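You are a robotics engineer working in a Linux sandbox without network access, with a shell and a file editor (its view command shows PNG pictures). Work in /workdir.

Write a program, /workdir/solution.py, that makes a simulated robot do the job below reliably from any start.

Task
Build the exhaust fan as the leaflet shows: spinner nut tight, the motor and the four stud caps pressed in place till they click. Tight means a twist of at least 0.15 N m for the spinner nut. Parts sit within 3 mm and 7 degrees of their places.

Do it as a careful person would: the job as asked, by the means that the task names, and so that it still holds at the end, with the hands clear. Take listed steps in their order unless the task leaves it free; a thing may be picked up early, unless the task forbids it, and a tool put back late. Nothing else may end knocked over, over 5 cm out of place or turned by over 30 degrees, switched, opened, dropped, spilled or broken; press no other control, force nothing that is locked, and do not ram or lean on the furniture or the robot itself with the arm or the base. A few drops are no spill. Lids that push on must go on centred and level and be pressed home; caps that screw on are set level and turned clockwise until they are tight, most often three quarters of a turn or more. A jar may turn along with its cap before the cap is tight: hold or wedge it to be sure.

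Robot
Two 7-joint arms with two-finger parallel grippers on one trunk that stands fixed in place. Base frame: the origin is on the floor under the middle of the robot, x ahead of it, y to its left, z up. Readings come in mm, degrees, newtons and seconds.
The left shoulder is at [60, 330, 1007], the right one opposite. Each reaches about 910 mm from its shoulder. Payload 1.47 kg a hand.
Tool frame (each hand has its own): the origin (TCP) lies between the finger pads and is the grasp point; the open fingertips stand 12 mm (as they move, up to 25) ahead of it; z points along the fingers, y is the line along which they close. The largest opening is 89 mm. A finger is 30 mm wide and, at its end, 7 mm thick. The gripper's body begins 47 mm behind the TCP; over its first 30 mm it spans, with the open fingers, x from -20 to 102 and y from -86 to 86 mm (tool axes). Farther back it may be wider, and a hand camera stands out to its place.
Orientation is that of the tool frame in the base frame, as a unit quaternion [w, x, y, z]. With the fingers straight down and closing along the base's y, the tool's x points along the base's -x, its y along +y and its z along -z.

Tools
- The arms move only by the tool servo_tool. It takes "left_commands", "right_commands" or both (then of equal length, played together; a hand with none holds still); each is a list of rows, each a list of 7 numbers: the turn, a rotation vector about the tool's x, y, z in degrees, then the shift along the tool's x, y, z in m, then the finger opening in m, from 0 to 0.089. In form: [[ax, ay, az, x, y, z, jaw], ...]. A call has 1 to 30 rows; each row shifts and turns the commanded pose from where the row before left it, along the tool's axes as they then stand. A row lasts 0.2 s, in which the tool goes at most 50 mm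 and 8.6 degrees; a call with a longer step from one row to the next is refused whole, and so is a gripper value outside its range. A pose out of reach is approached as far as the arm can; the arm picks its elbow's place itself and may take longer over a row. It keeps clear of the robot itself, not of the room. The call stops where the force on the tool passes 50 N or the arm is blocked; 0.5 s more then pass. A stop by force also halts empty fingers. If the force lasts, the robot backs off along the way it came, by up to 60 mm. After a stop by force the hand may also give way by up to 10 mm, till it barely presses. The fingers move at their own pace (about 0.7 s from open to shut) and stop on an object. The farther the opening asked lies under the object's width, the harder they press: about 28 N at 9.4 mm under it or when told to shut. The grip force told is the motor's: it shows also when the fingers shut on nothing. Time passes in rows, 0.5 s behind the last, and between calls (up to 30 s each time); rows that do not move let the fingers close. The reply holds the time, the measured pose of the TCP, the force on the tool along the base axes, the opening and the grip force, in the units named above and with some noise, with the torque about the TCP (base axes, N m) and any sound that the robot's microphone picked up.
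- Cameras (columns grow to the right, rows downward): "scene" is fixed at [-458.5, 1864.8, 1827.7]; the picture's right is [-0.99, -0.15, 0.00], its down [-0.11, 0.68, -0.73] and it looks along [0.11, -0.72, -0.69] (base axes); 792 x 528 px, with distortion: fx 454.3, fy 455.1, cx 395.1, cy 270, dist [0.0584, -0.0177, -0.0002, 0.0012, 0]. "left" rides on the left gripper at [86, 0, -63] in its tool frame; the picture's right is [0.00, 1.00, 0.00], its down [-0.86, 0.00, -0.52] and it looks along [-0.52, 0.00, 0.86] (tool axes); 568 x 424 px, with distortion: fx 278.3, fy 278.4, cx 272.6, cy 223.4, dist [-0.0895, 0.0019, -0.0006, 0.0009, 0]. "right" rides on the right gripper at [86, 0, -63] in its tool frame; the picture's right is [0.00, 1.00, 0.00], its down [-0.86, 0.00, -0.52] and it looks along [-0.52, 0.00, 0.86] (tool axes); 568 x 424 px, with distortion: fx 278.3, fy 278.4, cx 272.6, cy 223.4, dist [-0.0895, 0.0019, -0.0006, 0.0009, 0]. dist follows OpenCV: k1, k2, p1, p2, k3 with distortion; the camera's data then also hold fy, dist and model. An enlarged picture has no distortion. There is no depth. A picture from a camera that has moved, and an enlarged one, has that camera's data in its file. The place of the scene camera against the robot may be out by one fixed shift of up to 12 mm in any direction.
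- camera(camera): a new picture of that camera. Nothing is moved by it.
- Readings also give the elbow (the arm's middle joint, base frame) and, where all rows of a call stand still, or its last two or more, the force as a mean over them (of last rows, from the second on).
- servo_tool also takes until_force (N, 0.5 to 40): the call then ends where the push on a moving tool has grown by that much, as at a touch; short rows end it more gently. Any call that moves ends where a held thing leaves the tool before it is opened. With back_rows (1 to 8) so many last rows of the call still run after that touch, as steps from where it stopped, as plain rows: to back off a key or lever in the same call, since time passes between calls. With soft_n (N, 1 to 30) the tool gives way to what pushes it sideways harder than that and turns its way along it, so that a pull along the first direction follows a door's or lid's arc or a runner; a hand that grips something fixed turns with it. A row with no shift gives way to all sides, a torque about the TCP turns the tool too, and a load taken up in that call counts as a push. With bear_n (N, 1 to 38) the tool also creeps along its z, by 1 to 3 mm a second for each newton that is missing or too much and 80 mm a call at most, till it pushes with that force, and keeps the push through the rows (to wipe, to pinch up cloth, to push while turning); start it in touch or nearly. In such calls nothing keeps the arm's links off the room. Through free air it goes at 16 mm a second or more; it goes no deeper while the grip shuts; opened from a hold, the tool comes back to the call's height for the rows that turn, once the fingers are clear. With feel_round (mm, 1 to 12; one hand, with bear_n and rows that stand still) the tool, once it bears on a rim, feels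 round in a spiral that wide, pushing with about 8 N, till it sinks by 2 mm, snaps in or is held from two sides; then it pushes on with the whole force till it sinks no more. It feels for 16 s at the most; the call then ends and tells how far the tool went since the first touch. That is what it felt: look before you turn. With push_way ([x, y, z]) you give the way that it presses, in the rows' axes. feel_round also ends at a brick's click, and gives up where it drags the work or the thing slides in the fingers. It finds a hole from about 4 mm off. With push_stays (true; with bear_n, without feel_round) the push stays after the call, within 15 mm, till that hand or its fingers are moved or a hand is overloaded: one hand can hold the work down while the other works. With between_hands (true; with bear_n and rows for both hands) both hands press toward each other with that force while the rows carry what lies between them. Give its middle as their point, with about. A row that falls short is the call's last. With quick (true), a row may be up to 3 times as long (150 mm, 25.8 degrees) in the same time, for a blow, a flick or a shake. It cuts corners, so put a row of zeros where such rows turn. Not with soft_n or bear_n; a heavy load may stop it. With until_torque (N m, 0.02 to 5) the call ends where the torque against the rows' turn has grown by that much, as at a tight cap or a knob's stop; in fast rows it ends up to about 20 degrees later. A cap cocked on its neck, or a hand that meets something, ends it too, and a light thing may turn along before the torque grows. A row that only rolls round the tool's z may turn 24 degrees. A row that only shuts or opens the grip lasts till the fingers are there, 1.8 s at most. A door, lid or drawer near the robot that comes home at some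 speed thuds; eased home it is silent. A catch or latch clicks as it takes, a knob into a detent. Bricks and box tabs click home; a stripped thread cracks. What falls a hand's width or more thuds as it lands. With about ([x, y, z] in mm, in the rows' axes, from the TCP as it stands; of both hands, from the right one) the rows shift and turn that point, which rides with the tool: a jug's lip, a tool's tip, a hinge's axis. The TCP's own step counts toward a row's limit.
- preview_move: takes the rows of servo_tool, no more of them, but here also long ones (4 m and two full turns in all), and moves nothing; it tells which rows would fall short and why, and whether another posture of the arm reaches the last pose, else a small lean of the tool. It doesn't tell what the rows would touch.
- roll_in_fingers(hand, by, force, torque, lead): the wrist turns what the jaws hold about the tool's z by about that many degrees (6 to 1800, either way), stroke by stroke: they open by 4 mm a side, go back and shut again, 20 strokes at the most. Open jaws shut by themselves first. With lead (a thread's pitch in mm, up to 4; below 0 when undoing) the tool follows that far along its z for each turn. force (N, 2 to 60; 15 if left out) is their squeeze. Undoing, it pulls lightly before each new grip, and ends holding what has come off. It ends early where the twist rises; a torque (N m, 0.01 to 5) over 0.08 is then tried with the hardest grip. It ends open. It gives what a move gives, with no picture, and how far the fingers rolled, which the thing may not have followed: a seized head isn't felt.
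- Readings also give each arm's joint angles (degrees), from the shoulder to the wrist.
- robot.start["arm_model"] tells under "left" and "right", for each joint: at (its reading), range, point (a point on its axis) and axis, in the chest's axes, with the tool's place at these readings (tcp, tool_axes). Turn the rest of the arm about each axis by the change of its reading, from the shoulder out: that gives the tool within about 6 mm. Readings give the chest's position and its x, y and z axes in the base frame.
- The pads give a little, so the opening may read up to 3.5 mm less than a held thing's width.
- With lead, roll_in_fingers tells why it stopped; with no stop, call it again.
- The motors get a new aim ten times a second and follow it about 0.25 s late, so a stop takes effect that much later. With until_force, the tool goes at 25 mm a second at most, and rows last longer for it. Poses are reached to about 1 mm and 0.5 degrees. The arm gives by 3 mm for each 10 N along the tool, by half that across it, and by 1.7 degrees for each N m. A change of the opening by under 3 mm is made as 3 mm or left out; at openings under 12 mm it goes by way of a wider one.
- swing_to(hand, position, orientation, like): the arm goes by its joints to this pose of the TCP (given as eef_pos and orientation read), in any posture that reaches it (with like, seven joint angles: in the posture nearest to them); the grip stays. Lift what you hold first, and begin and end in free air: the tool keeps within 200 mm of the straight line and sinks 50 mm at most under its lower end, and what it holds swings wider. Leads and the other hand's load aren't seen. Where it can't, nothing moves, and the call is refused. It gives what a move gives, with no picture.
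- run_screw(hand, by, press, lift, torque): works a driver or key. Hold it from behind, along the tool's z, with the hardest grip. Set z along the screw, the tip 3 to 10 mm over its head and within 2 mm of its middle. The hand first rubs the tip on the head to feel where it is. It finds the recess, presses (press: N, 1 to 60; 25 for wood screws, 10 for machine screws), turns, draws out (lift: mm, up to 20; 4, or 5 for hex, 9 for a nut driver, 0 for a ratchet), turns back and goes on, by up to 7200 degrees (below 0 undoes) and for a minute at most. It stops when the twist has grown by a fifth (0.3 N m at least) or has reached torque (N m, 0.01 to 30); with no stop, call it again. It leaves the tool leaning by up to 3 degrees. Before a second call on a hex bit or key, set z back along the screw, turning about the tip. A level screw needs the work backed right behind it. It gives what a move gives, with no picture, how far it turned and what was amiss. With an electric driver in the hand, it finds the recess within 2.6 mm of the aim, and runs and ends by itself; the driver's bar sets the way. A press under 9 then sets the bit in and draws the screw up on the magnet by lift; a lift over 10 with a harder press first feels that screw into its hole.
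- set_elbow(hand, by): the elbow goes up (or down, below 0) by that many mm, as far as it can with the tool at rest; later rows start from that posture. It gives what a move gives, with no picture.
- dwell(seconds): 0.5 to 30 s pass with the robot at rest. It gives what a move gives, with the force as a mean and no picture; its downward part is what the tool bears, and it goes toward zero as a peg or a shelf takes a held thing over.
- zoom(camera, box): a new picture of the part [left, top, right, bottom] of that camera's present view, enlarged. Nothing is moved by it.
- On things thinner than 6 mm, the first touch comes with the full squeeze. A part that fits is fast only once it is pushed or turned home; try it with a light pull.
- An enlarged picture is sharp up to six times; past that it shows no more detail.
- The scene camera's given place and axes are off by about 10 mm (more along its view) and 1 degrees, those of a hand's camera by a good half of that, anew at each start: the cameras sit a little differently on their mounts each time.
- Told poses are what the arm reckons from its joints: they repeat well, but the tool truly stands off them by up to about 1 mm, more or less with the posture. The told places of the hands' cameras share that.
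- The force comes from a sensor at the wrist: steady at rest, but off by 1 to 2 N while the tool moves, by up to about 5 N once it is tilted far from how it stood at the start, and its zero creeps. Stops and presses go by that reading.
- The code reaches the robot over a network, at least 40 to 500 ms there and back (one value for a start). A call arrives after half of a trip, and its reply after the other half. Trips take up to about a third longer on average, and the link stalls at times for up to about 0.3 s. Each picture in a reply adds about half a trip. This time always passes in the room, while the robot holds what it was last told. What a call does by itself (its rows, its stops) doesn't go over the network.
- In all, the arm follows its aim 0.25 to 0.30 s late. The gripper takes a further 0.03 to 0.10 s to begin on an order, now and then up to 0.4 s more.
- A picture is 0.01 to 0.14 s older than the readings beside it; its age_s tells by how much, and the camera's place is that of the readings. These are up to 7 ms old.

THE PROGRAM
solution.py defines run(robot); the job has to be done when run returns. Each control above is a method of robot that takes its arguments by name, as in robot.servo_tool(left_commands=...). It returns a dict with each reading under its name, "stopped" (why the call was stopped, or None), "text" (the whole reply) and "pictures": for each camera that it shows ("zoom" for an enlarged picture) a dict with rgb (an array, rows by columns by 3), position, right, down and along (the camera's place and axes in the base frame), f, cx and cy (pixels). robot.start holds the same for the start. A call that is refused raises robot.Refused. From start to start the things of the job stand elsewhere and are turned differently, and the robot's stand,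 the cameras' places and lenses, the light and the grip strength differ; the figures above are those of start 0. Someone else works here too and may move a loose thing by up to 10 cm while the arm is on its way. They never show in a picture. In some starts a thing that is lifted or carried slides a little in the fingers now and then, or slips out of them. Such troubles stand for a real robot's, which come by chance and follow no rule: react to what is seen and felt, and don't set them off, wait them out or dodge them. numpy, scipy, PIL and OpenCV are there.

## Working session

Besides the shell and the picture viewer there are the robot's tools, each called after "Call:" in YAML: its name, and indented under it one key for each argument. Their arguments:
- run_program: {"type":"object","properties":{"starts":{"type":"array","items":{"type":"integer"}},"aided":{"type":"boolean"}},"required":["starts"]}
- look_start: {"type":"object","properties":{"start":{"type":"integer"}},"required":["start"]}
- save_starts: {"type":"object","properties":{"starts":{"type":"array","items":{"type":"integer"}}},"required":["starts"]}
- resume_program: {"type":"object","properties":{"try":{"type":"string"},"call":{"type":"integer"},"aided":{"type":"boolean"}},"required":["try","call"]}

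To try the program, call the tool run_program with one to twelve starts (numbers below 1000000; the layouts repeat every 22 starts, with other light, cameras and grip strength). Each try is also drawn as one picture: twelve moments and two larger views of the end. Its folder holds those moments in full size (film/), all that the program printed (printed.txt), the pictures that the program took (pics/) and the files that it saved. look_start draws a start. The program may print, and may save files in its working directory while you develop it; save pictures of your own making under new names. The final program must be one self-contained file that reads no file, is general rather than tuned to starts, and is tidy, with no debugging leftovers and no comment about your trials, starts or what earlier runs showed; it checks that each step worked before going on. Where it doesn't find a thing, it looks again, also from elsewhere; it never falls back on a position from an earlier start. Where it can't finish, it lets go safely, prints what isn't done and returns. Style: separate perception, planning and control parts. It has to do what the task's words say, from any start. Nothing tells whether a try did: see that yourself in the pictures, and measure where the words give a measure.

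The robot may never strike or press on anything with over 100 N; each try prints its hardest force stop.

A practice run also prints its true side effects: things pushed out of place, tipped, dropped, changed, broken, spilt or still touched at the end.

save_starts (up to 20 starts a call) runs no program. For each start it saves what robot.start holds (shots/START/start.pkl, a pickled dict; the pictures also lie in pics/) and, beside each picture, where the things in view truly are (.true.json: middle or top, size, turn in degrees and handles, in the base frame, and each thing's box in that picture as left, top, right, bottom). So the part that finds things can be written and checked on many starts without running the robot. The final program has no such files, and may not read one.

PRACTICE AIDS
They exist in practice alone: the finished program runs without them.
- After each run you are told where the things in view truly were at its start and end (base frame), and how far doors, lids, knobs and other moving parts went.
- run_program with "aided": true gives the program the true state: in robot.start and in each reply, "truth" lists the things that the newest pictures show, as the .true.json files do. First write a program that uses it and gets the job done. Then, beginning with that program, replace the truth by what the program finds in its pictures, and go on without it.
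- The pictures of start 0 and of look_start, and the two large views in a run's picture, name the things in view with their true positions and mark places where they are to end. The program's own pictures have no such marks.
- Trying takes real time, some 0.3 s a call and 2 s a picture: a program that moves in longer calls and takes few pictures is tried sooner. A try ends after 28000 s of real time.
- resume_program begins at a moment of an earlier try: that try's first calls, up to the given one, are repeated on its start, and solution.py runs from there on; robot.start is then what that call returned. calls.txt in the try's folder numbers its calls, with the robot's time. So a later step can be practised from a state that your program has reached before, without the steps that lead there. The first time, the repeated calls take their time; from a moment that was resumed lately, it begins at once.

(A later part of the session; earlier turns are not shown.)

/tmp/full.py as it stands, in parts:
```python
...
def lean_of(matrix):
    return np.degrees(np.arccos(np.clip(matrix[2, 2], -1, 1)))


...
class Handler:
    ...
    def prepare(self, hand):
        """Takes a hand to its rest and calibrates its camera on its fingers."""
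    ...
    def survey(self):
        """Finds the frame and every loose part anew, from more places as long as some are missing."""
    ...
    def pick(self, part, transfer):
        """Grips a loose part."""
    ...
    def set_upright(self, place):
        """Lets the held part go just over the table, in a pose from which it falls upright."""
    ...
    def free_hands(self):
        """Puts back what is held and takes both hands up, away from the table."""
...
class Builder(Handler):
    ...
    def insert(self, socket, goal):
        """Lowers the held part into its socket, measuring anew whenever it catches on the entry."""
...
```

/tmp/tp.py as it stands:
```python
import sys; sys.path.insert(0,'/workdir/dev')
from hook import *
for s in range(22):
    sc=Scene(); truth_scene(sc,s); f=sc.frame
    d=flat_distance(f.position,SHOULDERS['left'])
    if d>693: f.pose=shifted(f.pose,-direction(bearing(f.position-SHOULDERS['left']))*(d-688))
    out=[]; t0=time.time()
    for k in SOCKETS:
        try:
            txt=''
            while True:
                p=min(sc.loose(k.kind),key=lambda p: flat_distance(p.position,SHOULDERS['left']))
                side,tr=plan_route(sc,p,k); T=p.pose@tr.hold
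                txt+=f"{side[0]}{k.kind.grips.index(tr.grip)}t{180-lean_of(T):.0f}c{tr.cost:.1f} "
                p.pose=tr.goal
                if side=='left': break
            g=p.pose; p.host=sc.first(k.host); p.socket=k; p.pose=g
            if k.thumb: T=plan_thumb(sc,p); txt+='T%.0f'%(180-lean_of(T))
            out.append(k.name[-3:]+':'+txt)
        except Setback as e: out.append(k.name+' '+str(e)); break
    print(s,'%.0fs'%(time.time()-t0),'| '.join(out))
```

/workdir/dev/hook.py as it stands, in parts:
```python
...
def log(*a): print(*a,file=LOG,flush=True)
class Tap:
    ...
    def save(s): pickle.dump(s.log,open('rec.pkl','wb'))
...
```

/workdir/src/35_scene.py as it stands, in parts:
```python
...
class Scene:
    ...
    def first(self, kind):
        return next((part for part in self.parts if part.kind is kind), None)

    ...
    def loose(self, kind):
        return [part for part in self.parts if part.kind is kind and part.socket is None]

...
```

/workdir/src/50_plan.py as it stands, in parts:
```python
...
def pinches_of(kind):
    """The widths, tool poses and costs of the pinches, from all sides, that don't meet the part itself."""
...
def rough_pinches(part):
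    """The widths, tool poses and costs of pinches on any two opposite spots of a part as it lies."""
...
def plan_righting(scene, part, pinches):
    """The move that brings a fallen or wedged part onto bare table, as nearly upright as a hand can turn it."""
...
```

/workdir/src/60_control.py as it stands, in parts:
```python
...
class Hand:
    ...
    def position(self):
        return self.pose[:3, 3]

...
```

```bash
cd /workdir; cat src/60_control.py
```

```text
# ======================================================================================
# Control: one hand and its camera
# ======================================================================================

FINEST_SCALE = 9.0          # pixels per millimetre


class Hand:
    """An arm, its gripper and its camera. Its poses are in the frame of its own pictures."""

    def __init__(self, robot, side):
        self.robot, self.side = robot, side
        self.reply = robot.start
        self.lens = robot.start["pictures"][side]
        self.mount = Mount()
        self.offset = np.zeros(3)
        self.aim = None                     # what the next rows count from, if not the measured pose
        self.clicks = 0
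        self.opening = min(self.gap, FULL_OPENING)
        self.roll_sign = np.sign(robot.start["arm_model"][side]["axis"][6][2])
        self.rest = pose([660, 1.08 * SHOULDERS[side][1], 960], axes=attitude(0, 20))

    def reading(self, name):
        return np.array(self.reply[f"{self.side}_{name}"], float)

    @property
    def pose(self):
        axes = Rotation.from_quat(np.roll(self.reading("orientation"), -1)).as_matrix()
        return pose(self.reading("eef_pos") + self.offset, axes=axes)

    @property
    def position(self):
        return self.pose[:3, 3]

    @property
    def gap(self):
        return float(self.reading("finger_gap"))

    @property
    def roll(self):
        """The wrist's roll, not wrapped."""
        joint = self.roll_sign * self.reading("joint angles")[6]
        return joint + wrap(wrist_roll(self.side, self.pose) - joint)

    def rows_to(self, target, step, keep_roll):
        """Rows along a straight line, turning the way that keeps the wrist inside its range."""
        start = self.pose if self.aim is None else self.aim
        turn = wrap(heading_of(target) - heading_of(start))
        if not keep_roll:
            turn += 360 * round((wrist_roll(self.side, target) - self.roll - turn) / 360)
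        lean = rotation_vector(start[:3, :3].T @ rotation(-UP * turn) @ target[:3, :3])
        way = target[:3, 3] - start[:3, 3]
        count = int(np.ceil(max(np.linalg.norm(way) / step, (abs(turn) + np.linalg.norm(lean)) / 8, 1)))
        stations = [pose(start[:3, 3] + way * s, axes=rotation(UP * turn * s) @ start[:3, :3] @ rotation(lean * s))
                    for s in np.linspace(0, 1, count + 1)]
        steps = [inverse(a) @ b for a, b in zip(stations, stations[1:])]
        return [self.row(s[:3, 3], rotation_vector(s)) for s in steps]

    def row(self, shift=(0, 0, 0), turn=(0, 0, 0)):
        return [float(value) for value in (*turn, *np.divide(shift, 1000), self.opening / 1000)]

    def play(self, rows, **options):
        """Plays rows; tells whether they ran to their end."""
        for first in range(0, len(rows), 30):
            self.reply = self.robot.servo_tool(**{f"{self.side}_commands": rows[first:first + 30]}, **options)
            self.clicks += any(line.startswith("heard") and ("snap" in line or "click" in line)
                               for line in self.reply["text"].splitlines())
            if self.reply["stopped"]:
                self.aim = None
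                return False
        return True

    def move(self, target, step=40.0, opening=None, keep_roll=False, guard=None):
        """Goes to a pose; with `guard` (N), no farther than to a touch of that force.

        A small miss is half jitter, so the next move makes up for only half of it.
        """
        if opening is not None:
            self.opening = min(opening, FULL_OPENING)
        for _ in range(2):
            if not self.play(self.rows_to(target, step, keep_roll), **({"until_force": guard} if guard else {})):
                break
            miss = departure(self.pose, target)
            distance = np.linalg.norm(miss[:3])
            if distance < 2.5:
                self.aim = nudged(target, miss / 2) if distance < 1 else target if guard else None
                return True
            self.aim = None
        return False

    def go(self, target, step=40.0, opening=None, keep_roll=False):
        """A move through free air that has to arrive."""
        self.move(target, step, opening, keep_roll)
        if self.reply["stopped"] or np.linalg.norm(self.position - target[:3, 3]) > 20:
            raise Setback(f"the {self.side} hand did not get there: {self.reply['stopped'] or 'out of reach'}")

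    def swing_to_rest(self):
        """Goes to the rest in the posture with the elbow straight up, where it stays off the furniture."""
        x, y, z = self.position
        if abs(y) > abs(SHOULDERS[self.side][1]):
            self.move(pose([max(x, 400), 0.75 * SHOULDERS[self.side][1], z], axes=self.pose[:3, :3]), keep_roll=True)
        self.aim = None
        orientation = np.roll(Rotation.from_matrix(self.rest[:3, :3]).as_quat(), 1)
        try:
            self.reply = self.robot.swing_to(hand=self.side, position=self.rest[:3, 3].tolist(),
                                             orientation=orientation.tolist(), like=ELBOW_UP)
        except self.robot.Refused:
            self.move(pose(self.rest[:3, 3], axes=self.pose[:3, :3]), keep_roll=True)
            self.move(self.rest)
            self.reply = self.robot.set_elbow(hand=self.side, by=100)

    def lift(self, height, step=10.0):
        return self.move(shifted(self.pose, UP * height), step, keep_roll=True)

    def press(self, force):
        """Presses straight down with a force and lets up again.

        The arm gives way about its shoulder, so the aim swings about the shoulder too.
        """
        start, shoulder = self.pose, SHOULDERS[self.side]
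        outward = start[:3, 3] - shoulder
        axis = unit(np.cross(UP, outward))

        def aim(depth):
            turn = rotation(axis * np.degrees(depth / np.linalg.norm(outward)))
            return pose(shoulder, axes=turn) @ pose(-shoulder) @ start

        stages = [(10 + 1.4 * force, {"until_force": min(force, 40)})]
        if force > 40:
            stages.insert(0, (3 + force - 40, {}))
        for depth, options in stages:
            if not self.play(self.rows_to(aim(depth), 2.4, True), **options):
                break
            self.aim = aim(depth)

    def screw_down(self, torque, pitch):
        """Turns what the fingers hold onto its thread; tells whether the twist rose to the torque."""
        self.play([self.row()] * 3, bear_n=3)
        self.play([self.row(turn=(0, 0, 10))] * 9, bear_n=4, until_torque=0.1)
        self.play([self.row()] * 3, bear_n=1)
        for _ in range(5):
            self.reply = self.robot.roll_in_fingers(hand=self.side, by=720, force=20, torque=torque, lead=pitch)
            self.aim, self.opening = None, self.gap
            if self.reply["stopped"] or "stopped" in self.reply["text"]:
                return "torque asked" in self.reply["text"]
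        return False

    def ease(self):
        """Takes the aim back to where the tool stands, so that the arm no longer pushes."""
        if self.aim is not None and np.linalg.norm(self.aim[:3, 3] - self.position) > 1:
            self.move(self.pose, step=5, keep_roll=True)

    def grip(self, opening):
        self.opening = min(opening, FULL_OPENING)
        self.play([self.row()])
        return self.gap

    def look(self, points=None, margin=0.0):
        """An enlarged picture that covers the points with a margin (mm), or the camera's whole field."""
        size = np.array(self.lens["rgb"].shape[1::-1])
        low, high = np.zeros(2), size
        if points is not None:
            local = carry(inverse(self.pose @ CAMERA_IN_TOOL @ self.mount.error), points)
            local[:, 2] = np.maximum(local[:, 2], 20.0)
            slopes = np.clip(local[:, :2] / local[:, 2:], -1.3, 1.3)
            slopes *= 1 + self.lens.get("dist", [0])[0] * (slopes ** 2).sum(axis=1, keepdims=True)
            pixels = self.lens["f"] * slopes + [self.lens["cx"], self.lens["cy"]]
            ends = np.clip([pixels.min(axis=0), pixels.max(axis=0)], 0, size)
            half = (ends[1] - ends[0]) / 2 + margin * self.lens["f"] / local[:, 2].mean()
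            zoom = min(6.0, FINEST_SCALE * local[:, 2].mean() / self.lens["f"])
            half = size * np.clip((half / size).max(), 0.5 / zoom, 0.5)
            middle = np.clip(ends.mean(axis=0), half, size - half)
            low, high = middle - half, middle + half
        reply = self.robot.zoom(camera=self.side, box=[int(round(edge)) for edge in (*low, *high)])
        view = View(reply["pictures"]["zoom"], self.mount, self.gap)
        self.offset = view.tool[:3, 3] - self.reading("eef_pos")
        return view
```

```bash
cd /workdir; cat src/70_job.py
```

```text
# ======================================================================================
# Control: moving about, looking around and handling parts
# ======================================================================================

# The hands and the spots of the table (x, y) that they look down on, in the order of a search.
STATIONS = [("left", 670, 360), ("right", 670, -180), ("left", 670, 100), ("right", 670, -40), ("left", 670, 230),
            ("left", 580, 150), ("right", 580, -130), ("left", 580, 420), ("right", 670, -400), ("left", 670, 580)]


@dataclass
class Load:
    """A part in a hand; `hold` is the tool's pose in the part's frame, `origin` where the part was taken."""

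    hand: Hand
    part: Part
    width: float
    hold: np.ndarray
    origin: np.ndarray

    @property
    def pose(self):
        return self.hand.pose @ inverse(self.hold)

    @property
    def held(self):
        return max(self.width - 4, 0.6) < self.hand.gap < self.width + 3

    def check(self):
        if not self.held:
            raise Setback(f"the {self.part.kind.name} is not in the fingers")


class Handler:
    def __init__(self, robot):
        self.left, self.right = Hand(robot, "left"), Hand(robot, "right")
        self.hands = {"left": self.left, "right": self.right}
        self.scene = Scene()
        self.load = None

    def prepare(self, hand):
        """Takes a hand to its rest and calibrates its camera on its fingers."""
        hand.swing_to_rest()
        for tilt in (20, 5, 35):
            hand.move(pose(hand.rest[:3, 3], axes=attitude(0, tilt)))
            views = []
            for opening in (30, 80):
                hand.grip(opening)
                hand.play([hand.row()])
                tips = list(product((-16, 16), (-opening / 2 - 10, opening / 2 + 10), (-5, tip_reach(opening))))
                views.append(hand.look(carry(hand.pose, tips), 15))
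            if calibrate(views):
                return

    def withdraw(self, hand):
        if flat_distance(hand.position, hand.rest[:3, 3]) > 20 or hand.position[2] < self.scene.table + 130:
            hand.lift(max(0.0, self.scene.table + 140 - hand.position[2]), step=25)
            hand.move(hand.rest)
            if np.abs(hand.reading("joint angles")[[0, 2]]).max() > 15:
                hand.swing_to_rest()

    def travel(self, hand, target, opening=None):
        """Takes the empty hand to a pose, over everything on the table, once the other hand is out of the way."""
        self.withdraw(self.right if hand is self.left else self.left)
        height = travel_level(hand.position, target[:3, 3], 50, 70, self.scene.obstacles())
        if hand.position[2] < height - 1:
            hand.lift(height - hand.position[2], step=25)
        hand.go(shifted(target, UP * max(0.0, height - target[2, 3])), opening=opening)
        if target[2, 3] < height - 1:
            hand.go(target, step=20)

    def overlook(self, side, x, y):
        """Takes a camera straight above the table; gives its whole view, which goes into the chart."""
        hand, scene = self.hands[side], self.scene
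        self.travel(hand, viewpoint([x, y, scene.table], 310, 0, CAMERA_PITCH), opening=FULL_OPENING)
        view = hand.look()
        if hand.mount.wood_warmth is None:
            measure_wood(view, scene.table)
        scene.chart.add(view, scene.table)
        return view

    def find_frame(self):
        scene = self.scene
        for side, x, y in STATIONS[2:5]:
            hand, rough = self.hands[side], search_frame(self.overlook(side, x, y), scene.table)
            if scene.frame is None:
                scene.parts.append(Part(FRAME, level(facing(FRAME, rough.pose))))
            frame = scene.frame
            frame.local = level(facing(FRAME, rough.pose, yaw_of(frame.pose)))
            body = sight_frame(hand, frame, scene.others(frame))
            if body.support > GOOD_FIT:
                frame.local, scene.table = level(body.pose), body.pose[2, 3]
                if scene.fitted(VANE):
                    follow_vanes(hand.look(carry(frame.pose, circle(RING_RADIUS, 40))), scene)
                return
        raise Setback("the frame is not seen")

    def survey(self):
        """Finds the frame and every loose part anew, from more places as long as some are missing."""
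        scene, riddles, answers = self.scene, [], []
        scene.forget_loose()
        self.find_frame()
        for number, (side, x, y) in enumerate(STATIONS):
            hand, middle = self.hands[side], [x + 10, y, scene.table]
            self.overlook(side, x, y)
            for opening in (FULL_OPENING, 0):
                hand.grip(opening)
                view = hand.look(carry(pose(middle), oblong(180, 220, 0)))
                scene.chart.add(view, scene.table)
                riddles += self.name_patches(hand, view)
            if number > 0:
                answers += solve_riddles(riddles, scene)
                riddles.clear()
                adopt(answers, scene, SURE_TUMBLED)
                if not scene.missing():
                    return
        adopt(answers, scene, LIKELY)

    def name_patches(self, hand, view):
        """Looks closely at each patch of a view that may be a missing part; gives the looks at no standing part."""
        scene, riddles = self.scene, []
        for colour in (ORANGE, GREY):
            for area, point in unexplained(view, colour, scene, 280):
                kinds = [kind for kind in scene.missing() if kind.colour is colour and may_be(kind, area)]
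                if kinds and not scene.knows(point, kinds):
                    close = hand.look([point], 125 if GUARD in kinds else 35 + np.sqrt(area) / 2)
                    merit, part = identify(close, close.project(point), kinds, scene, fit_upright)
                    if merit > SURE_STANDING:
                        scene.parts.append(part)
                    else:
                        riddles.append(Riddle(close, point, kinds, merit))
        return riddles

    def pick(self, part, transfer):
        """Grips a loose part."""
        hand, others, obstacles = self.hands[transfer.side], self.scene.others(part), self.scene.obstacles(part)
        opening = max(70, transfer.opening)
        outlooks = [hovering(part, transfer, height) for height in range(50, 131, 20)]
        outlook = next((tool for tool in outlooks if clearance(tool, 0, opening, obstacles) > 4), outlooks[-1])
        self.travel(hand, outlook, opening)
        self.scene.note(part, sight_loose(hand, part, others, 12))
        hand.go(hovering(part, transfer, 6), 20, transfer.opening)
        self.scene.note(part, sight_closely(hand, part, others))
        grasp = settled(part.pose) @ transfer.hold
        if not hand.move(grasp, step=5, guard=8) and np.linalg.norm(hand.position - grasp[:3, 3]) > 2.5:
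            self.scene.misses.append(grasp)
            raise Setback(f"the fingers don't get down beside the {part.kind.name}")
        hand.grip(0)
        width = hand.gap if transfer.righting else transfer.width
        self.load = Load(hand, part, width, inverse(part.pose) @ hand.pose, part.pose)
        if not self.load.held:
            self.scene.misses.append(grasp)
        self.load.check()

    def take_across(self, place):
        """Carries the held part to a pose, just clear of what stands on the way."""
        load = self.load
        hand, target = load.hand, place @ load.hold
        corners = carry(place, load.part.shape.corners) - target[:3, 3]
        hanging = hand.position[2] - carry(load.pose, load.part.shape.corners)[:, 2].min() + 8
        radius = max(np.hypot(*corners[:, :2].T).max(), hand.gap / 2 + 25)
        height = travel_level(hand.position, target[:3, 3], hanging, radius, self.scene.obstacles(load.part))
        height = max(height, target[2, 3])
        if hand.position[2] < height - 1:
            hand.go(shifted(hand.pose, UP * (height - hand.position[2])), step=10, keep_roll=True)
            load.check()
        hand.go(shifted(target, UP * (height - target[2, 3])), step=25)
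        load.check()
        if target[2, 3] < height - 1:
            hand.go(target, step=10)
            load.check()

    def measure_hold(self):
        load = self.load
        self.scene.note(load.part, sight_held(load.hand, load.part, load.hold), FAIR_FIT)
        load.hold = inverse(load.part.pose) @ load.hand.pose

    def put_down(self, place):
        load = self.load
        self.take_across(shifted(place, UP * 20))
        with suppress(Setback):
            self.measure_hold()
        load.hand.move(shifted(place @ load.hold, -UP), step=4, guard=10)
        load.part.local = level(load.pose) @ load.part.kind.rest[0]
        self.let_go()

    def set_upright(self, place):
        """Lets the held part go just over the table, in a pose from which it falls upright."""
        load = self.load
        self.take_across(shifted(place, UP * 100))
        load.hand.go(shifted(place @ load.hold, UP * 15), step=15)
        load.hand.move(place @ load.hold, step=4, guard=6)
        load.part.local = load.pose
        self.let_go()

    def let_go(self):
        hand, part = self.load.hand, self.load.part
        self.load = None
        hand.ease()
        hand.grip(hand.gap + FINGER_PLAY)
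        hand.lift(max(20.0, part.corners[:, 2].max() + 35 - hand.position[2]), step=15)

    def free_hands(self):
        """Puts back what is held and takes both hands up, away from the table."""
        if self.load and self.load.held:
            with suppress(Setback):
                self.put_down(self.load.origin)
        if self.load and self.load.held:
            self.load.hand.move(shifted(self.load.hand.pose, -UP * 150), step=5, keep_roll=True, guard=6)
            self.let_go()
        self.load = None
        for hand in self.hands.values():
            hand.ease()
            if hand.opening == 0 and hand.gap > 2:
                hand.grip(hand.gap + FINGER_PLAY)
            self.withdraw(hand)


# ======================================================================================
# Control: building the fan
# ======================================================================================

PLACE_TOLERANCE, LEAN_TOLERANCE = 3.0, 10.0
HUB_PLAY = 2.5
NUT_TORQUE, NUT_PITCH = 0.22, 1.0
PRESSES = [(25, 0), (40, 0), (48, 1.5), (48, -1.5)]     # force, and how far ahead of the part's middle
NUDGES = [np.zeros(3)] * 2 + [0.8 * direction(angle) for angle in (180, 0, 120, 300, 240, 60)]
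MOST_EFFORTS = 3
MOST_SETBACKS = 7           # at any one step


class Builder(Handler):
    def draw_near(self):
        """Draws the frame by its ring to where the left hand can work on it upright."""
        hand, scene = self.left, self.scene
        for _ in range(2):
            plan = plan_drag(scene)
            if plan is None or scene.fitted(VANE):
                return
            tool, shift = plan
            self.travel(hand, shifted(tool, UP * 20), opening=20)
            if not hand.move(tool, step=5, guard=8):
                raise Setback("the fingers don't get down over the frame's ring")
            if hand.grip(0) < 1.5:
                raise Setback("the frame's ring is not in the fingers")
            start = hand.position
            hand.move(shifted(hand.pose, shift), step=5, keep_roll=True, guard=20)
            for part in [part for part in scene.parts if part.host is None and scene.in_ring(part)]:
                part.local = shifted(part.local, (hand.position - start) * [1, 1, 0])
            hand.ease()
            hand.grip(20)
            hand.lift(30)
            self.travel(hand, shifted(inspection_pose(scene.frame.position), UP * 60), opening=FULL_OPENING)
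            scene.note(scene.frame, sight_frame(hand, scene.frame, scene.others(scene.frame)))

    def fetch(self, socket):
        """Gets a part for a socket into the left hand; gives the pose that it is to take."""
        for _ in range(4):
            part, transfer = choose_part(self.scene, socket)
            self.pick(part, transfer)
            if transfer.righting:
                self.set_upright(transfer.goal)
                raise Setback(f"the {part.kind.name} lay awkwardly and was set down anew")
            if transfer.side == "left":
                return transfer.goal
            self.put_down(transfer.goal)
        raise Setback(f"the {socket.kind.name} stays out of the left hand's reach")

    def insert(self, socket, goal):
        """Lowers the held part into its socket, measuring anew whenever it catches on the entry."""
        load, scene = self.load, self.scene
        hand, part, host = load.hand, load.part, scene.first(socket.host)
        local = level(inverse(host.pose) @ goal)
        for nudge in NUDGES:
            above = shifted(host.pose @ local, UP * (socket.entry + 22))
            self.take_across(shifted(above, peek_offset(part.kind, above @ load.hold)))
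            self.measure_hold()
            body = fit_host(hand.look(socket_surroundings(host, socket), 6), host, scene)
            scene.note(host, body)
            mouth = level(body.pose @ shifted(local, UP * socket.entry)) @ entry_attitude(part.kind, load.hold)
            home = shifted(mouth @ load.hold, attitude(heading_of(hand.pose)) @ nudge - UP * socket.entry)
            for height, step in ((socket.entry + 14, 10), (socket.entry + 7, 4)):
                hand.go(shifted(home, UP * height), step)
            clicks = hand.clicks
            for aim in (socket.entry + 2.5, socket.release, socket.release - 1.2):
                arrived = hand.move(shifted(home, UP * aim), step=2.5, guard=6)
                height = hand.position[2] - home[2, 3]
                if not arrived or height < socket.caught:
                    break
            load.check()
            if height < socket.caught:
                part.host, part.socket, part.local = host, socket, local
                part.fast = hand.clicks > clicks
                self.let_go()
                return part
            hand.lift(socket.entry + 22 - height)
        raise Setback(f"the {part.kind.name} does not go in")

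    def inspect(self, part):
        """Looks at a fitted part and what it sits on; gives how high it is over its place, or None if it is off it."""
        hand, scene = self.left, self.scene
        self.travel(hand, inspection_pose(part.position), opening=FULL_OPENING)
        view = hand.look(np.vstack([carry(part.pose, oblong(45, 45, 0)), part.corners]), 6)
        for base in [scene.frame, *([part.host] if part.kind is VANE else [])]:
            seen = fit_host(view, base, scene)
            scene.note(base, seen)
        body = fit_seated(view, part, scene.others(part))
        off = departure(body.pose, seen.pose @ inverse(base.pose) @ part.pose)
        if part.fast:
            return off[2] if body.support > GOOD_FIT else 0.0
        if body.support < GOOD_FIT:
            part.come_loose(part.pose)
            raise Setback(f"the {part.kind.name} is not seen in its place")
        if np.hypot(*off[:2]) > PLACE_TOLERANCE or lean_of(body.pose) > LEAN_TOLERANCE or off[2] > part.socket.caught:
            part.come_loose(body.pose)
            return None
        return off[2]

    def press_home(self, part, presses, rise):
        """Presses a part with the fingertips, harder each time; tells whether it clicked."""
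        hand, tool = self.left, shifted(plan_thumb(self.scene, part), UP * rise)
        self.travel(hand, shifted(tool, UP * 14), opening=part.socket.thumb.width)
        clicks = hand.clicks
        for force, ahead in presses:
            hand.move(shifted(tool, UP * 3 + ahead * direction(heading_of(tool))), step=5, guard=5)
            hand.press(force)
            hand.ease()
            hand.lift(6)
            if hand.clicks > clicks:
                break
        hand.lift(34)
        return hand.clicks > clicks

    def turn_hub_back(self):
        """Turns the hub, with the fingertips on a vane, back to the way it faced when it was put on."""
        hand, scene, hub = self.left, self.scene, self.scene.first(HUB)
        for _ in range(2):
            turn = -wrap(yaw_of(hub.local), HUB.symmetry)
            if abs(turn) < HUB_PLAY:
                return
            vane = min(scene.fitted(VANE), key=lambda part: flat_distance(part.position, SHOULDERS["left"]))
            tool = plan_thumb(scene, vane)
            self.travel(hand, shifted(tool, UP * 14), opening=0)
            hand.move(shifted(tool, -UP * 3), step=2.5, guard=3)
            hand.move(hub.pose @ pose(-UP, turn) @ inverse(hub.pose) @ hand.pose, step=1, keep_roll=True, guard=10)
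            hand.lift(35)
            if self.inspect(vane) is None:
                raise Setback("a vane has come off its tab")

    def tighten(self, nut, rise):
        """Screws the nut down; tells whether it is tight."""
        hand, grip = self.left, NUT.grips[0]
        upright = pose(nut.position + UP * rise, bearing(nut.position - SHOULDERS["left"]))
        tool = upright @ grasp_pose(grip, 0, 0)
        self.travel(hand, shifted(tool, UP * 25), opening=grip.width + FINGER_PLAY)
        if not hand.move(tool, step=5, guard=8):
            raise Setback("the fingers don't get down beside the spinner nut")
        if abs(hand.grip(0) - grip.width) > 4:
            raise Setback("the spinner nut is not in the fingers")
        tight = hand.screw_down(NUT_TORQUE, NUT_PITCH)
        hand.grip(grip.width + FINGER_PLAY + 6)
        hand.lift(35)
        return tight

    def complete(self, socket):
        """Fills a socket and works on its part till it is seen to be home and, if need be, is fast."""
        for _ in range(2 * MOST_EFFORTS + 2):
            part = self.scene.occupant(socket)
            if part is None:
                self.draw_near()
                if socket.kind is NUT:
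                    self.turn_hub_back()
                part = self.insert(socket, self.fetch(socket))
            if part.checked:
                return
            rise = self.inspect(part)
            if rise is None:
                continue
            if socket.fastening == "screw" and rise > 2:
                part.fast = False
            if (part.fast if socket.fastening else rise < 1.5) or part.efforts >= MOST_EFFORTS:
                part.checked = True
                part.faulty = not part.fast if socket.fastening else rise > PLACE_TOLERANCE
                return
            part.efforts += 1
            if socket.fastening == "screw":
                part.fast = self.tighten(part, rise)
            elif socket.fastening == "click":
                part.fast = self.press_home(part, PRESSES, rise)
            else:
                self.press_home(part, [(5 + 5 * part.efforts, 0)], rise)
        raise Setback(f"the {socket.name} does not stay in its place")

    def recover(self):
        """Frees the hands; parts that nothing holds in place yet are to be looked at again."""
        self.free_hands()
        nut = self.scene.occupant(next(socket for socket in SOCKETS if socket.kind is NUT))
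        for part in self.scene.parts:
            if part.kind is VANE and nut is None:
                part.checked = False

    def build(self):
        for hand in self.hands.values():
            self.prepare(hand)
        setbacks = Counter()
        while max(setbacks.values(), default=0) < MOST_SETBACKS:
            try:
                self.survey()
                for socket in SOCKETS:
                    self.complete(socket)
                return
            except Setback as setback:
                print(f"Looking again: {setback}.")
                setbacks[len(self.unfinished())] += 1
                self.recover()

    def unfinished(self):
        parts = {socket.name: self.scene.occupant(socket) for socket in SOCKETS}
        return [name for name, part in parts.items() if part is None or not part.checked or part.faulty]


def run(robot):
    builder = Builder(robot)
    try:
        builder.build()
    except robot.Refused as refusal:
        print(f"The robot refused a move: {refusal}")
    builder.free_hands()
    unfinished = builder.unfinished()
    print(f"Not done: {', '.join(unfinished)}." if unfinished else "The fan is built.")
```

```bash
cd /workdir; cat dev/hook.py dev/caps.py dev/edge.py dev/slips.py dev/st.py dev/lg.sh; ls runs | tail -20
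```

```text
"""dev: logging hooks round the real code"""
import lib
from lib import *
np.set_printoptions(suppress=True,linewidth=200)
LOG=open('log.txt','w'); N=[0]; CALLS=[0]
def log(*a): print(*a,file=LOG,flush=True)
class Tap:
    def __init__(s,robot,first=0):
        s._r=robot; s.start=robot.start; s.Refused=robot.Refused; s.log=[('start',{},dict(robot.start))]; CALLS[0]=first
    def __getattr__(s,name):
        f=getattr(s._r,name)
        def call(**kw):
            r=f(**kw); CALLS[0]+=1
            s.log.append((name,kw,{k:v for k,v in r.items() if name=='zoom' or k!='pictures'}))
            if name!='zoom':
                sd=kw.get('hand') or ('left' if 'left_commands' in kw else 'right'); rows=kw.get(sd+'_commands',[])
                T=pose(r[sd+'_eef_pos'],axes=Rotation.from_quat(np.roll(r[sd+'_orientation'],-1)).as_matrix())
                extra=[l for l in r['text'].split('\n') if l.strip() and not l.startswith(('left_','right_','clock','chest','left j','right j','stops so far'))]
                log(f"{CALLS[0]:4d} {r['clock']:6.1f} {sd[0]} {name[:5]}{len(rows):2d}",{k:v for k,v in kw.items() if 'comm' not in k and k!='hand'} or '',r[sd+'_eef_pos'],'h%.1f t%.1f'%(heading_of(T),180-lean_of(T)),'F',r[sd+'_wrist_force'],'M',r[sd+'_moment'],'g',r[sd+'_finger_gap'],' | '.join(dict.fromkeys(extra))[:300])
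            return r
        return call
    def save(s): pickle.dump(s.log,open('rec.pkl','wb'))
NAMES={id(k.shape):k.name.split()[-1] for k in (FRAME,MOTOR,HUB,VANE,NUT,GUARD,CAP)}
def keep(v,bodies,hiding=(),label=''):
    Image.fromarray(overlay(v,bodies,hiding,k=1,label=f'{CALLS[0]} {label} '+' '.join('%.2f'%b.support for b in bodies))).save(f'o{CALLS[0]:04d}_{N[0]:03d}_{label}.jpg',quality=88); N[0]+=1
_register,_refine=lib.register,lib.refine; DEPTH=[0]
def report(view,body,hiding,who):
    n=NAMES.get(id(body.shape),'?')
    log(f'       SEE {who} {n} {body.support:.2f}',body.pose[:3,3].round(2).tolist(),'yaw %.1f lean %.1f'%(yaw_of(body.pose),lean_of(body.pose)),'d',departure(body.pose,body.prior).round(1).tolist()); keep(view,[body],hiding,who+'_'+n)
def register(view,body,radius,variants=(np.eye(4),),hiding=()):
    DEPTH[0]+=1; r=_register(view,body,radius,variants,hiding); DEPTH[0]-=1
    who=sys._getframe(1).f_code.co_name.replace('sight_','')
    if who!='best_lean' or sys._getframe(2).f_code.co_name!='fit_upright': report(view,r,hiding,who)
    return r
_identify=lib.identify
def identify(view,pixel,kinds,scene,fit):
    t=time.time(); m,p=_identify(view,pixel,kinds,scene,fit)
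    log('       MERIT %.2f'%m,fit.__name__[4:],p.kind.name,p.position.round(0),'lean %.0f'%lean_of(p.pose),'%.0fs'%(time.time()-t))
    if m>.45: b=Body(p.shape,p.pose); b.support=m; keep(view,[b],label=fit.__name__[4:]+'_'+p.kind.name.split()[-1])
    return m,p
lib.register,lib.identify=register,identify
KINDS={'exhaust fan frame':FRAME,'blade hub':HUB,'orange fan vane':VANE,'wire guard':GUARD,'square motor':MOTOR,'spinner nut':NUT,'stud cap':CAP}
def truth_scene(scene,start):
    T=list({(t['name'],*t['centre']):t for f in glob.glob(f'/workdir/shots/{start}/pics/*.true.json') for t in json.load(open(f))['things']}.values()); scene.table=740.; rims=[]
    for t in T:
        P=pose([*t['centre'][:2],744],t['yaw'])
        if t['name'] in KINDS:
            k=KINDS[t['name']]
            if k is VANE: P=P@pose([-24,0,0])
            if k is FRAME: P[2,3]=740
            scene.parts.append(Part(k,P))
        else:
            if 'tray' in t['name']: scene.chart.trays.append(np.float32(carry(P,oblong(t['size'][0]/2-2,t['size'][1]/2-2,0))[:,:2]))
    C=scene.chart.CELLS; scene.chart.bare[:]=(cKDTree(scene.obstacles()[:,:2]).query(C)[0]>4)&(C[...,0]>484)&np.array([[scene.chart.floor_at(c)==0 for c in r] for r in C])
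def checkpoint(B,name):
    h=B.left; h.play([h.row()]); K=list(KINDS.values())
    d=dict(call=CALLS[0],hands=[(vars(h.mount),h.offset,h.opening,h.aim) for h in B.hands.values()],table=B.scene.table,chart=vars(B.scene.chart),
           parts=[(K.index(p.kind),p.local,None if p.host is None else B.scene.parts.index(p.host),None if p.socket is None else SOCKETS.index(p.socket),(p.checked,p.fast,p.efforts,p.faulty)) for p in B.scene.parts],
           start={k:B.left.robot.start[k] for k in ('pictures','arm_model')})
    pickle.dump(d,open(f'cp_{CALLS[0]}.pkl','wb')); log('CHECKPOINT',name,CALLS[0])
def restore(robot,path):
    d=pickle.load(open(path,'rb')); robot.start.update(d['start']); tap=Tap(robot,d['call']); B=Builder(tap); K=list(KINDS.values())
    for h,(m,o,op,sa) in zip(B.hands.values(),d['hands']): vars(h.mount).update(m); h.offset,h.opening,h.aim=o,op,sa
    B.scene.table=d['table']; vars(B.scene.chart).update(d['chart']); B.scene.parts=[Part(K[p[0]],p[1]) for p in d['parts']]
    for p,(_,_,h,s,f) in zip(B.scene.parts,d['parts']):
        if h is not None: p.host=B.scene.parts[h]
        if s is not None: p.socket=SOCKETS[s]
        p.checked,p.fast,p.efforts,p.faulty=f
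    return B
def _wrap(name,before=None,after=None):
    f=getattr(Builder,name)
    def g(self,*a):
        if before: before(self,*a)
        try: r=f(self,*a)
        except Setback as e: log('SETBACK in',name,e); raise
        if after: after(self,r,*a)
        return r
    setattr(Builder,name,g)
def _cp(B,socket):
    p=B.scene.occupant(socket)
    if not(p and p.checked): checkpoint(B,socket.name)
_wrap('complete',_cp); _wrap('survey',lambda B:checkpoint(B,'survey'),lambda B,r:log('SURVEYED table %.1f missing'%B.scene.table,[k.name for k in B.scene.missing()],'trays',len(B.scene.chart.trays)))
_wrap('inspect',None,lambda B,r,p:log('INSPECTED',p.kind.name,r if r is None else round(r,1)))
_wrap('pick',lambda B,p,t:log('PICK',t.side,p.kind.name,p.position.round(0),'lean %.0f cost %.1f tilt %.0f width %.0f'%(lean_of(p.pose),t.cost,tilt_of(p.pose@t.hold),t.width),'RIGHTING to lean %.0f tilt %.0f'%(lean_of(t.goal),tilt_of(t.goal@t.hold)) if t.righting else ''))
_check=Load.check
def check(self):
    f=sys._getframe(1)
    if f.f_code.co_name=='insert':
        v=f.f_locals; h=self.hand; e=rotation(-UP*heading_of(h.pose))@(h.position-v['home'][:3,3])+v['nudge']*[1,-1,1]
        log('INSERT',v['socket'].name,'in' if e[2]<v['socket'].caught else 'MISS','ahead %.2f left %.2f up %.1f'%tuple(e),'heading %.0f'%heading_of(h.pose))
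    _check(self)
Load.check=check
def main(robot):
    tap=Tap(robot)
    try: lib.run(tap)
    finally: tap.save()
def resume(robot,path,survey=False):
    B=restore(robot,path); B.prepare=lambda h:None; real=B.survey
    if not survey: B.survey=lambda:setattr(B,'survey',real)
    try: B.build(); B.free_hands(); print('not done:',B.unfinished())
    finally: B.left.robot.save()
def truth(B,names,side='left'):
    r=B.left.robot.zoom(camera=side,box=[0,0,568,424]); B.left.robot.log[-1]=('zoomT',{},r if False else dict(B.left.reply))
    return {t['name']:t for t in r.get('truth',[]) if t['name'] in names}
def tshow(B,*names):
    T=truth(B,names); log('       TRUE',*[(n.split()[-1],t['centre'],t.get('yaw'),t.get('tilt')) for n,t in T.items()]); return T
"""dev: lays the caps on their sides, then lets the program stand them up"""
from hook import *
def main(robot):
    tap=Tap(robot); B=Builder(tap); S=B.scene; rng=np.random.default_rng(int(abs(robot.start['left_eef_pos'][0]*977)))
    try:
        for h in B.hands.values(): B.prepare(h)
        B.survey(); fy=S.frame.position[1]; caps=S.loose(CAP)
        spots=[caps[0].position[:2],caps[2].position[:2],(555,fy+rng.uniform(20,70)),(560,fy-rng.uniform(40,80))]
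        for p,xy in zip([caps[0],caps[2],caps[1],caps[3]],spots):
            hold=inverse(p.pose)@pose(p.position,0)@grasp_pose(CAP.grips[0],0,0)
            B.pick(p,Transfer(0,'left',16,hold,p.pose))
            T=pose([*xy,0],axes=attitude(bearing(np.r_[xy,0]-SHOULDERS['left'])+rng.uniform(-60,60),56)); g=T@inverse(B.load.hold)
            g[:3,3]=[*xy,S.floor_at(xy)+26]; B.take_across(shifted(g,UP*60)); B.left.go(g@B.load.hold,10); p.local=g; B.let_go()
        for n in range(9):
            B.free_hands(); B.survey(); log('CAPS',[(p.position.round(0).tolist(),round(lean_of(p.pose))) for p in S.loose(CAP)])
            done=False
            for p in [p for p in S.loose(CAP) if lean_of(p.pose)>20]:
                tr=plan_righting(S,p,pinches_of(CAP)) or plan_righting(S,p,rough_pinches(p))
                if not tr: log('CAPS no way',p.position.round(0)); continue
                try: B.pick(p,tr); B.set_upright(tr.goal)
                except Setback as e: log('CAPS',e)
                done=True; break
            if not done: break
        B.free_hands()
    finally: tap.save()
"""dev: puts caps near the table's front edge, then builds with drops"""
from hook import *
import slips
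def main(robot,chance):
    tap=Tap(robot); B=Builder(tap); S=B.scene; rng=np.random.default_rng(int(abs(robot.start['left_eef_pos'][0]*977)))
    try:
        for h in B.hands.values(): B.prepare(h)
        B.survey(); fy=S.frame.position[1]; caps=S.loose(CAP)
        for p,xy in zip(caps,[(496,rng.uniform(330,480)),(500,rng.uniform(200,280))]):
            hold=inverse(p.pose)@pose(p.position,0)@grasp_pose(CAP.grips[0],0,0)
            B.pick(p,Transfer(0,'left',16,hold,p.pose)); B.put_down(pose([*xy,S.table],yaw_of(p.pose)))
        B.free_hands(); B.prepare=lambda h:None; slips.arm(B,rng,chance)
        with suppress(KeyboardInterrupt): B.build()
        B.free_hands(); print('not done:',B.unfinished())
    finally: tap.save()
"""dev: whole builds in which parts are let go in mid-carry"""
from drops import *
def arm(B,rng,chance):
    D=Dropper(B); S=B.scene; done=set(); pick,let_go,recover=B.pick,B.let_go,B.recover; seen=Counter()
    def socket(): return next(s for s in SOCKETS if not S.occupant(s))
    def pick2(part,tr):
        pick(part,tr); s=socket()
        if s.name not in done and not tr.righting and (tr.side=='left' or rng.random()<.45):
            done.add(s.name)
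            if rng.random()<chance.get(s.kind.name.split()[-1],0): D.left=rng.uniform(.1,1)*(flat_distance(part.position,tr.goal[:3,3])+110)
    def let_go2(): D.left=None; let_go()
    complete=B.complete
    def complete2(s):
        try: complete(s)
        except Setback as e:
            D.left=None
            if str(e).startswith(('no way','no loose')):
                seen[s.name]+=1
                if seen[s.name]>=2:
                    log('GAVEUP',s.name,e)
                    if s.kind is not CAP: raise KeyboardInterrupt
                    p=Part(CAP,s.place); p.host,p.socket,p.checked,p.fast=S.frame,s,True,True
                    for q in S.loose(CAP)[:1]: S.parts.remove(q)
                    S.parts.append(p); return
            raise
    B.pick,B.let_go,B.complete=pick2,let_go2,complete2
def main(robot,chance,path=None,seed=0):
    if path: B=restore(robot,path); B.prepare=lambda h:None; real=B.survey; B.survey=lambda:setattr(B,'survey',real)
    else: B=Builder(Tap(robot))
    arm(B,np.random.default_rng(seed+int(abs(robot.start['left_eef_pos'][0]*977+robot.start['right_eef_pos'][1]*131))),chance)
    try:
        with suppress(KeyboardInterrupt): B.build()
        B.free_hands(); print('not done:',B.unfinished())
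    finally: B.left.robot.save()
"""dev: one-screen summary of runs"""
import sys,glob,re
for d in sorted(sum([glob.glob(f'/workdir/runs/{a}*') for a in sys.argv[1:]],[])):
    out=[]; n=0; low=[]
    for l in open(d+'/log.txt'):
        if l[:4].strip().isdigit():
            n=int(l[:4])
            m=re.search(r"'until_force': (\d\d)",l)
            if 'heard' in l: out.append('[%s%s]'%(re.search(r'heard: ([^|]*)',l).group(1).strip()[:24],' '+m.group(1) if m else ''))
            if 'passed its limit' in l or 'blocked' in l: out.append(f'!!STOP@{n}')
            if 'leav' in l or 'left the' in l: out.append(f'!!LEFT@{n}')
            if ' roll_' in l and 'N m' in l: out.append('{'+','.join(re.findall(r'([\d.]+) N m',l))+'}')
        elif l.startswith('CHECKPOINT'): out.append('\n  '*(l.split()[1] in('survey','spinner','motor') or 'vane 1' in l)+'| '+''.join(l.split()[1:-1]).replace('stud','').replace('spinner','')+'@'+l.split()[-1])
        elif l.startswith('INSERT'): out.append('ok' if ' in ' in l else 'MISS')
        elif l.startswith('INSPECTED'): out.append(l.split()[-1])
        elif l.startswith('PICK'): out.append(l.split()[1][0].upper()+('(%s)'%re.search(r'lean (\d+)',l).group(1) if int(re.search(r'lean (\d+)',l).group(1))>5 else '')+('>'+l.split('to lean ')[1].split()[0] if 'RIGHTING' in l else ''))
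        elif l.startswith(('DROP','GAVEUP')): out.append(l.split()[0])
        elif l.startswith('SETBACK') and 'in complete' in l or 'SETBACK in survey' in l: out.append('' if 'held thing' in l or 'awkward' in l else f'<<{n} '+l.split(' ',3)[3].strip()+'>>')
        elif l.startswith('SURVEYED') and '[]' not in l: out.append(l[l.index('missing'):].strip())
        elif ' SEE ' in l and 'nothing' not in l:
            w=l.split(); s=float(w[3])
            if s<0.62 and 'fit_upr' not in w[1]: low.append(f'{w[1][:8]}.{w[2]}@{n}:{s}')
    print(d.split('/')[-1],' '.join(out)); print('   low:',' '.join(low[:14]),len(low))
#!/bin/bash
# usage: lg.sh run from to  -> condensed log
sed -e 's/stopped in row/STOP/; s/(\(left\|right\) hand): the force on the tool changed by as much as was asked.*//; s/ servo/ s/; s/until_force/uf/' /workdir/runs/$1*/log.txt | awk -v a=${2:-0} -v b=${3:-99999} '{ if ($1 ~ /^[0-9]+$/) n=$1; if (n>=a && n<=b) print }' | if [ -z "$4" ]; then grep -v " s.*F \[-\?[0-3]\.., -\?[0-3]\.., -\?[0-3]\..\].* g [0-9.]* $"; else cat; fi | cut -c1-${W:-200}
028_start1
028_start20
028_start21
028_start3
028_start4
028_start8
029_start34
029_start38
029_start39
030_start1
030_start2
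031_start1
032_start1
032_start2
033_start3
033_start4
034_start5
034_start6
035_start7
035_start8
```

```bash
cd /workdir; cat dev/lib.py | head -40; cat > dev/flip.py <<'EOF'
"""dev: turns the hub and the nut upside down, then lets the program stand them up"""
from hook import *
def flip_plan(S,p):
    lo,to=lib.lean_of,lib.tilt_of
    lib.lean_of=lambda m:180-lo(m); lib.tilt_of=lambda m:180-lo(m)
    try:
        opts=[t for t in (lib.plan_righting(S,p,pinches_of(p.kind)),lib.plan_righting(S,p,rough_pinches(p))) if t]
    finally: lib.lean_of,lib.tilt_of=lo,to
    return max(opts,key=lambda t:lean_of(t.goal),default=None)
def main(robot):
    tap=Tap(robot); B=Builder(tap); S=B.scene
    try:
        for h in B.hands.values(): B.prepare(h)
        B.survey()
        for kind in (NUT,HUB):
            for n in range(2):
                p=S.first(kind)
                if p is None or lean_of(p.pose)>150: break
                tr=flip_plan(S,p)
                if not tr: log('FLIP no way',kind.name); break
                try: B.pick(p,tr); B.set_upright(tr.goal)
                except Setback as e: log('FLIP',e)
                B.free_hands(); B.survey(); log('FLIP state',[(q.kind.name,q.position.round(0).tolist(),round(lean_of(q.pose))) for q in S.loose(kind)])
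            for n in range(3):
                p=S.first(kind)
                if p is None or lean_of(p.pose)<20: break
                tr=plan_righting(S,p,pinches_of(kind)) or plan_righting(S,p,rough_pinches(p))
                if not tr: log('RIGHT no way',kind.name); break
                try: B.pick(p,tr); B.set_upright(tr.goal)
                except Setback as e: log('RIGHT',e)
                B.free_hands(); B.survey(); log('RIGHT state',[(q.kind.name,q.position.round(0).tolist(),round(lean_of(q.pose))) for q in S.loose(kind)])
        B.free_hands()
    finally: tap.save()
EOF
cat dev/tp.py; cat > solution.py <<'EOF'
import sys; sys.path.insert(0,'/workdir/dev')
from flip import main as run
EOF
```

```text
"""dev: loads the src pieces into one namespace, with recording and drawing helpers"""
import glob,pickle,sys,os,time,json
from PIL import Image
SRC=''.join(open(f).read() for f in sorted(glob.glob('/workdir/src/*.py')))
open('/tmp/built_%d.py'%os.getuid(),'w').write(SRC)
exec(compile(SRC,'/tmp/built_%d.py'%os.getuid(),'exec'))
def overlay(view,bodies,hiding=(),k=2,label=None):
    im=cv2.resize(view.rgb,None,fx=k,fy=k,interpolation=cv2.INTER_CUBIC).copy()
    for b in bodies:
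        o=Outline(view,b,[x for x in (*bodies,*hiding) if x is not b])
        if len(o.index)==0: continue
        off,cl=o.match(2.5)
        for p,a,c in zip(o.pixels,off,cl):
            col=(0,255,0) if abs(a)<1.5 and c>.4 else (255,0,255)
            cv2.circle(im,(int(((p[0]+.5)*k-.5)*16),int(((p[1]+.5)*k-.5)*16)),9*k,col,-1,cv2.LINE_AA,4)
    if label: cv2.putText(im,label,(4,14*k),0,.45*k,(255,255,0),k)
    return im
def sheet(ims,cols,out='/tmp/v.png',scale=1):
    h=max(i.shape[0] for i in ims);w=max(i.shape[1] for i in ims)
    W=np.zeros((h*((len(ims)+cols-1)//cols),w*cols,3),np.uint8)
    for k,i in enumerate(ims): W[k//cols*h:k//cols*h+i.shape[0],k%cols*w:k%cols*w+i.shape[1]]=i
    if scale!=1: W=cv2.resize(W,None,fx=scale,fy=scale,interpolation=cv2.INTER_AREA)
    Image.fromarray(W).save(out)
class Recorder:
    def __init__(s,robot):
        s._r=robot; s.start=robot.start; s.Refused=robot.Refused; s.log=[('start',{},dict(robot.start))]
    def __getattr__(s,name):
        f=getattr(s._r,name)
        def call(**kw):
            r=f(**kw); s.log.append((name,kw,dict(r))); return r
        return call
    def save(s): pickle.dump(s.log,open('rec.pkl','wb'))
def fmt(T): return f'{T[:3,3].round(2).tolist()} rv{rotation_vector(T).round(1).tolist()}'
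def show(h,tag=''):
    r=h.reply; s=h.side
    extra=[l for l in r['text'].split('\n') if not (l.startswith(('left_','right_','clock','chest','left j','right j')))]
    print(f'{tag:10s}',r['clock'],s[0],h.position.round(1).tolist(),'h%.1f'%heading_of(h.pose),'t%.1f'%(180-lean_of(h.pose)),'F',r[s+'_wrist_force'],'M',r[s+'_moment'],'gap',h.gap,r[s+'_grip_force'],' | '.join(dict.fromkeys(extra))[:330])
"""dev: offline plan check over the layouts"""
import os; os.chdir('/tmp'); import sys; sys.path.insert(0,'/workdir/dev')
from hook import *
for s in map(int,sys.argv[1:] or range(22)):
    t=time.time(); S=Scene(); truth_scene(S,s); out=[]
    for p in S.parts: p.local=facing(p.kind,p.local)
    d=plan_drag(S)
    if d: S.frame.local=shifted(S.frame.local,d[1]); C=S.chart.CELLS; 
    for k in SOCKETS:
        txt=''
        for _ in range(3):
            try: part,tr=choose_part(S,k); side=tr.side.upper() if tr.righting else tr.side
            except Setback as e: txt+='FAIL'; part=S.loose(k.kind)[0]; tr=Transfer(0,0,0,0,socket_pose(S,k)); break
            txt+='%s%.0f/%.0f'%(side[0],tr.cost,180-lean_of(tr.hold))
            if side=='left': break
            part.local=tr.goal@k.kind.rest[0]
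        host=S.first(k.host); part.local=inverse(host.pose)@tr.goal; part.host,part.socket=host,k
        if k.kind is HUB: part.local=part.local@pose(yaw=np.random.uniform(-36,36))
        out.append(txt)
    print(s,'drag %.0f'%(np.linalg.norm(d[1]) if d else 0),' '.join(out),'%.0fs'%(time.time()-t),flush=True)
```

Call:
run_program:
  starts: [3,10]

```text
start 3: the program ran to its end; ended at 452 s after 303 calls; force stops 0; side effects: none; picture: runs/036_start3/film.png
truly, at the start (base frame, mm): exhaust fan frame middle [704.0, 83.0, 762.0], turned -88.0 degrees; blade hub middle [796.0, -255.0, 755.0], turned -93.0 degrees; orange fan vane middle [609.0, -148.0, 753.0], turned -93.0 degrees; orange fan vane middle [604.0, -248.0, 753.0], turned -93.0 degrees; orange fan vane middle [671.0, -151.0, 753.0], turned -93.0 degrees; orange fan vane middle [666.0, -251.0, 753.0], turned -93.0 degrees; orange fan vane middle [733.0, -155.0, 753.0], turned -93.0 degrees; wire guard middle [722.0, 325.0, 776.0], turned -90.0 degrees; square motor middle [801.0, -149.0, 772.0], turned -93.0 degrees; spinner nut middle [728.0, -251.0, 753.0], turned -93.0 degrees; stud cap middle [590.0, 400.0, 751.0], turned -90.0 degrees; stud cap middle [590.0, 350.0, 751.0], turned -90.0 degrees; stud cap middle [590.0, 300.0, 751.0], turned -90.0 degrees; stud cap middle [590.0, 250.0, 751.0], turned -90.0 degrees
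truly, at the end (base frame, mm): exhaust fan frame middle [704.0, 83.0, 762.0], turned -88.0 degrees; blade hub middle [548.0, -81.0, 757.0], turned -21.0 degrees; orange fan vane middle [609.0, -148.0, 753.0], turned -93.0 degrees; orange fan vane middle [604.0, -248.0, 753.0], turned -93.0 degrees; orange fan vane middle [671.0, -151.0, 753.0], turned -93.0 degrees; orange fan vane middle [666.0, -251.0, 753.0], turned -93.0 degrees; orange fan vane middle [733.0, -155.0, 753.0], turned -93.0 degrees; wire guard middle [722.0, 325.0, 776.0], turned -90.0 degrees; square motor middle [801.0, -149.0, 772.0], turned -93.0 degrees; spinner nut middle [530.0, 74.0, 749.0], turned 100.0 degrees; stud cap middle [590.0, 400.0, 751.0], turned -90.0 degrees; stud cap middle [590.0, 350.0, 751.0], turned -90.0 degrees; stud cap middle [590.0, 300.0, 751.0], turned -90.0 degrees; stud cap middle [590.0, 250.0, 751.0], turned -90.0 degrees; guard tray middle [690.0, 325.0, 746.0], turned -90.0 degrees; vane tray middle [707.0, -202.0, 747.0], turned -93.0 degrees

start 10: the program ran to its end; ended at 832 s after 446 calls; force stops 0; side effects: ex hub on the floor; picture: runs/036_start10/film.png
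truly, at the start (base frame, mm): exhaust fan frame middle [746.0, 90.0, 762.0], turned -91.0 degrees; blade hub middle [774.0, -278.0, 755.0], turned -106.0 degrees; orange fan vane middle [616.0, -132.0, 753.0], turned -106.0 degrees; orange fan vane middle [589.0, -229.0, 753.0], turned -106.0 degrees; orange fan vane middle [676.0, -149.0, 753.0], turned -106.0 degrees; orange fan vane middle [648.0, -245.0, 753.0], turned -106.0 degrees; orange fan vane middle [735.0, -166.0, 753.0], turned -106.0 degrees; wire guard middle [738.0, 331.0, 776.0], turned -93.0 degrees; square motor middle [803.0, -176.0, 772.0], turned -106.0 degrees; spinner nut middle [709.0, -259.0, 753.0], turned -106.0 degrees; stud cap middle [609.0, 412.0, 751.0], turned -93.0 degrees; stud cap middle [607.0, 362.0, 751.0], turned -93.0 degrees; stud cap middle [605.0, 312.0, 751.0], turned -93.0 degrees; stud cap middle [602.0, 262.0, 751.0], turned -93.0 degrees; vane tray middle [699.0, -206.0, 747.0], turned -106.0 degrees
truly, at the end (base frame, mm): exhaust fan frame middle [746.0, 90.0, 762.0], turned -91.0 degrees; blade hub middle [397.0, 13.0, 11.0], turned -123.0 degrees; orange fan vane middle [616.0, -132.0, 753.0], turned -106.0 degrees; orange fan vane middle [589.0, -229.0, 753.0], turned -106.0 degrees; orange fan vane middle [676.0, -149.0, 753.0], turned -106.0 degrees; orange fan vane middle [648.0, -245.0, 753.0], turned -106.0 degrees; orange fan vane middle [735.0, -166.0, 753.0], turned -106.0 degrees; wire guard middle [738.0, 331.0, 776.0], turned -93.0 degrees; square motor middle [803.0, -176.0, 772.0], turned -106.0 degrees; spinner nut middle [574.0, -10.0, 749.0], turned -116.0 degrees; stud cap middle [609.0, 412.0, 751.0], turned -93.0 degrees; stud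 cap middle [607.0, 362.0, 751.0], turned -93.0 degrees; stud cap middle [605.0, 312.0, 751.0], turned -93.0 degrees; stud cap middle [602.0, 262.0, 751.0], turned -93.0 degrees; guard tray middle [706.0, 332.0, 746.0], turned -93.0 degrees; vane tray middle [699.0, -206.0, 747.0], turned -106.0 degrees
```

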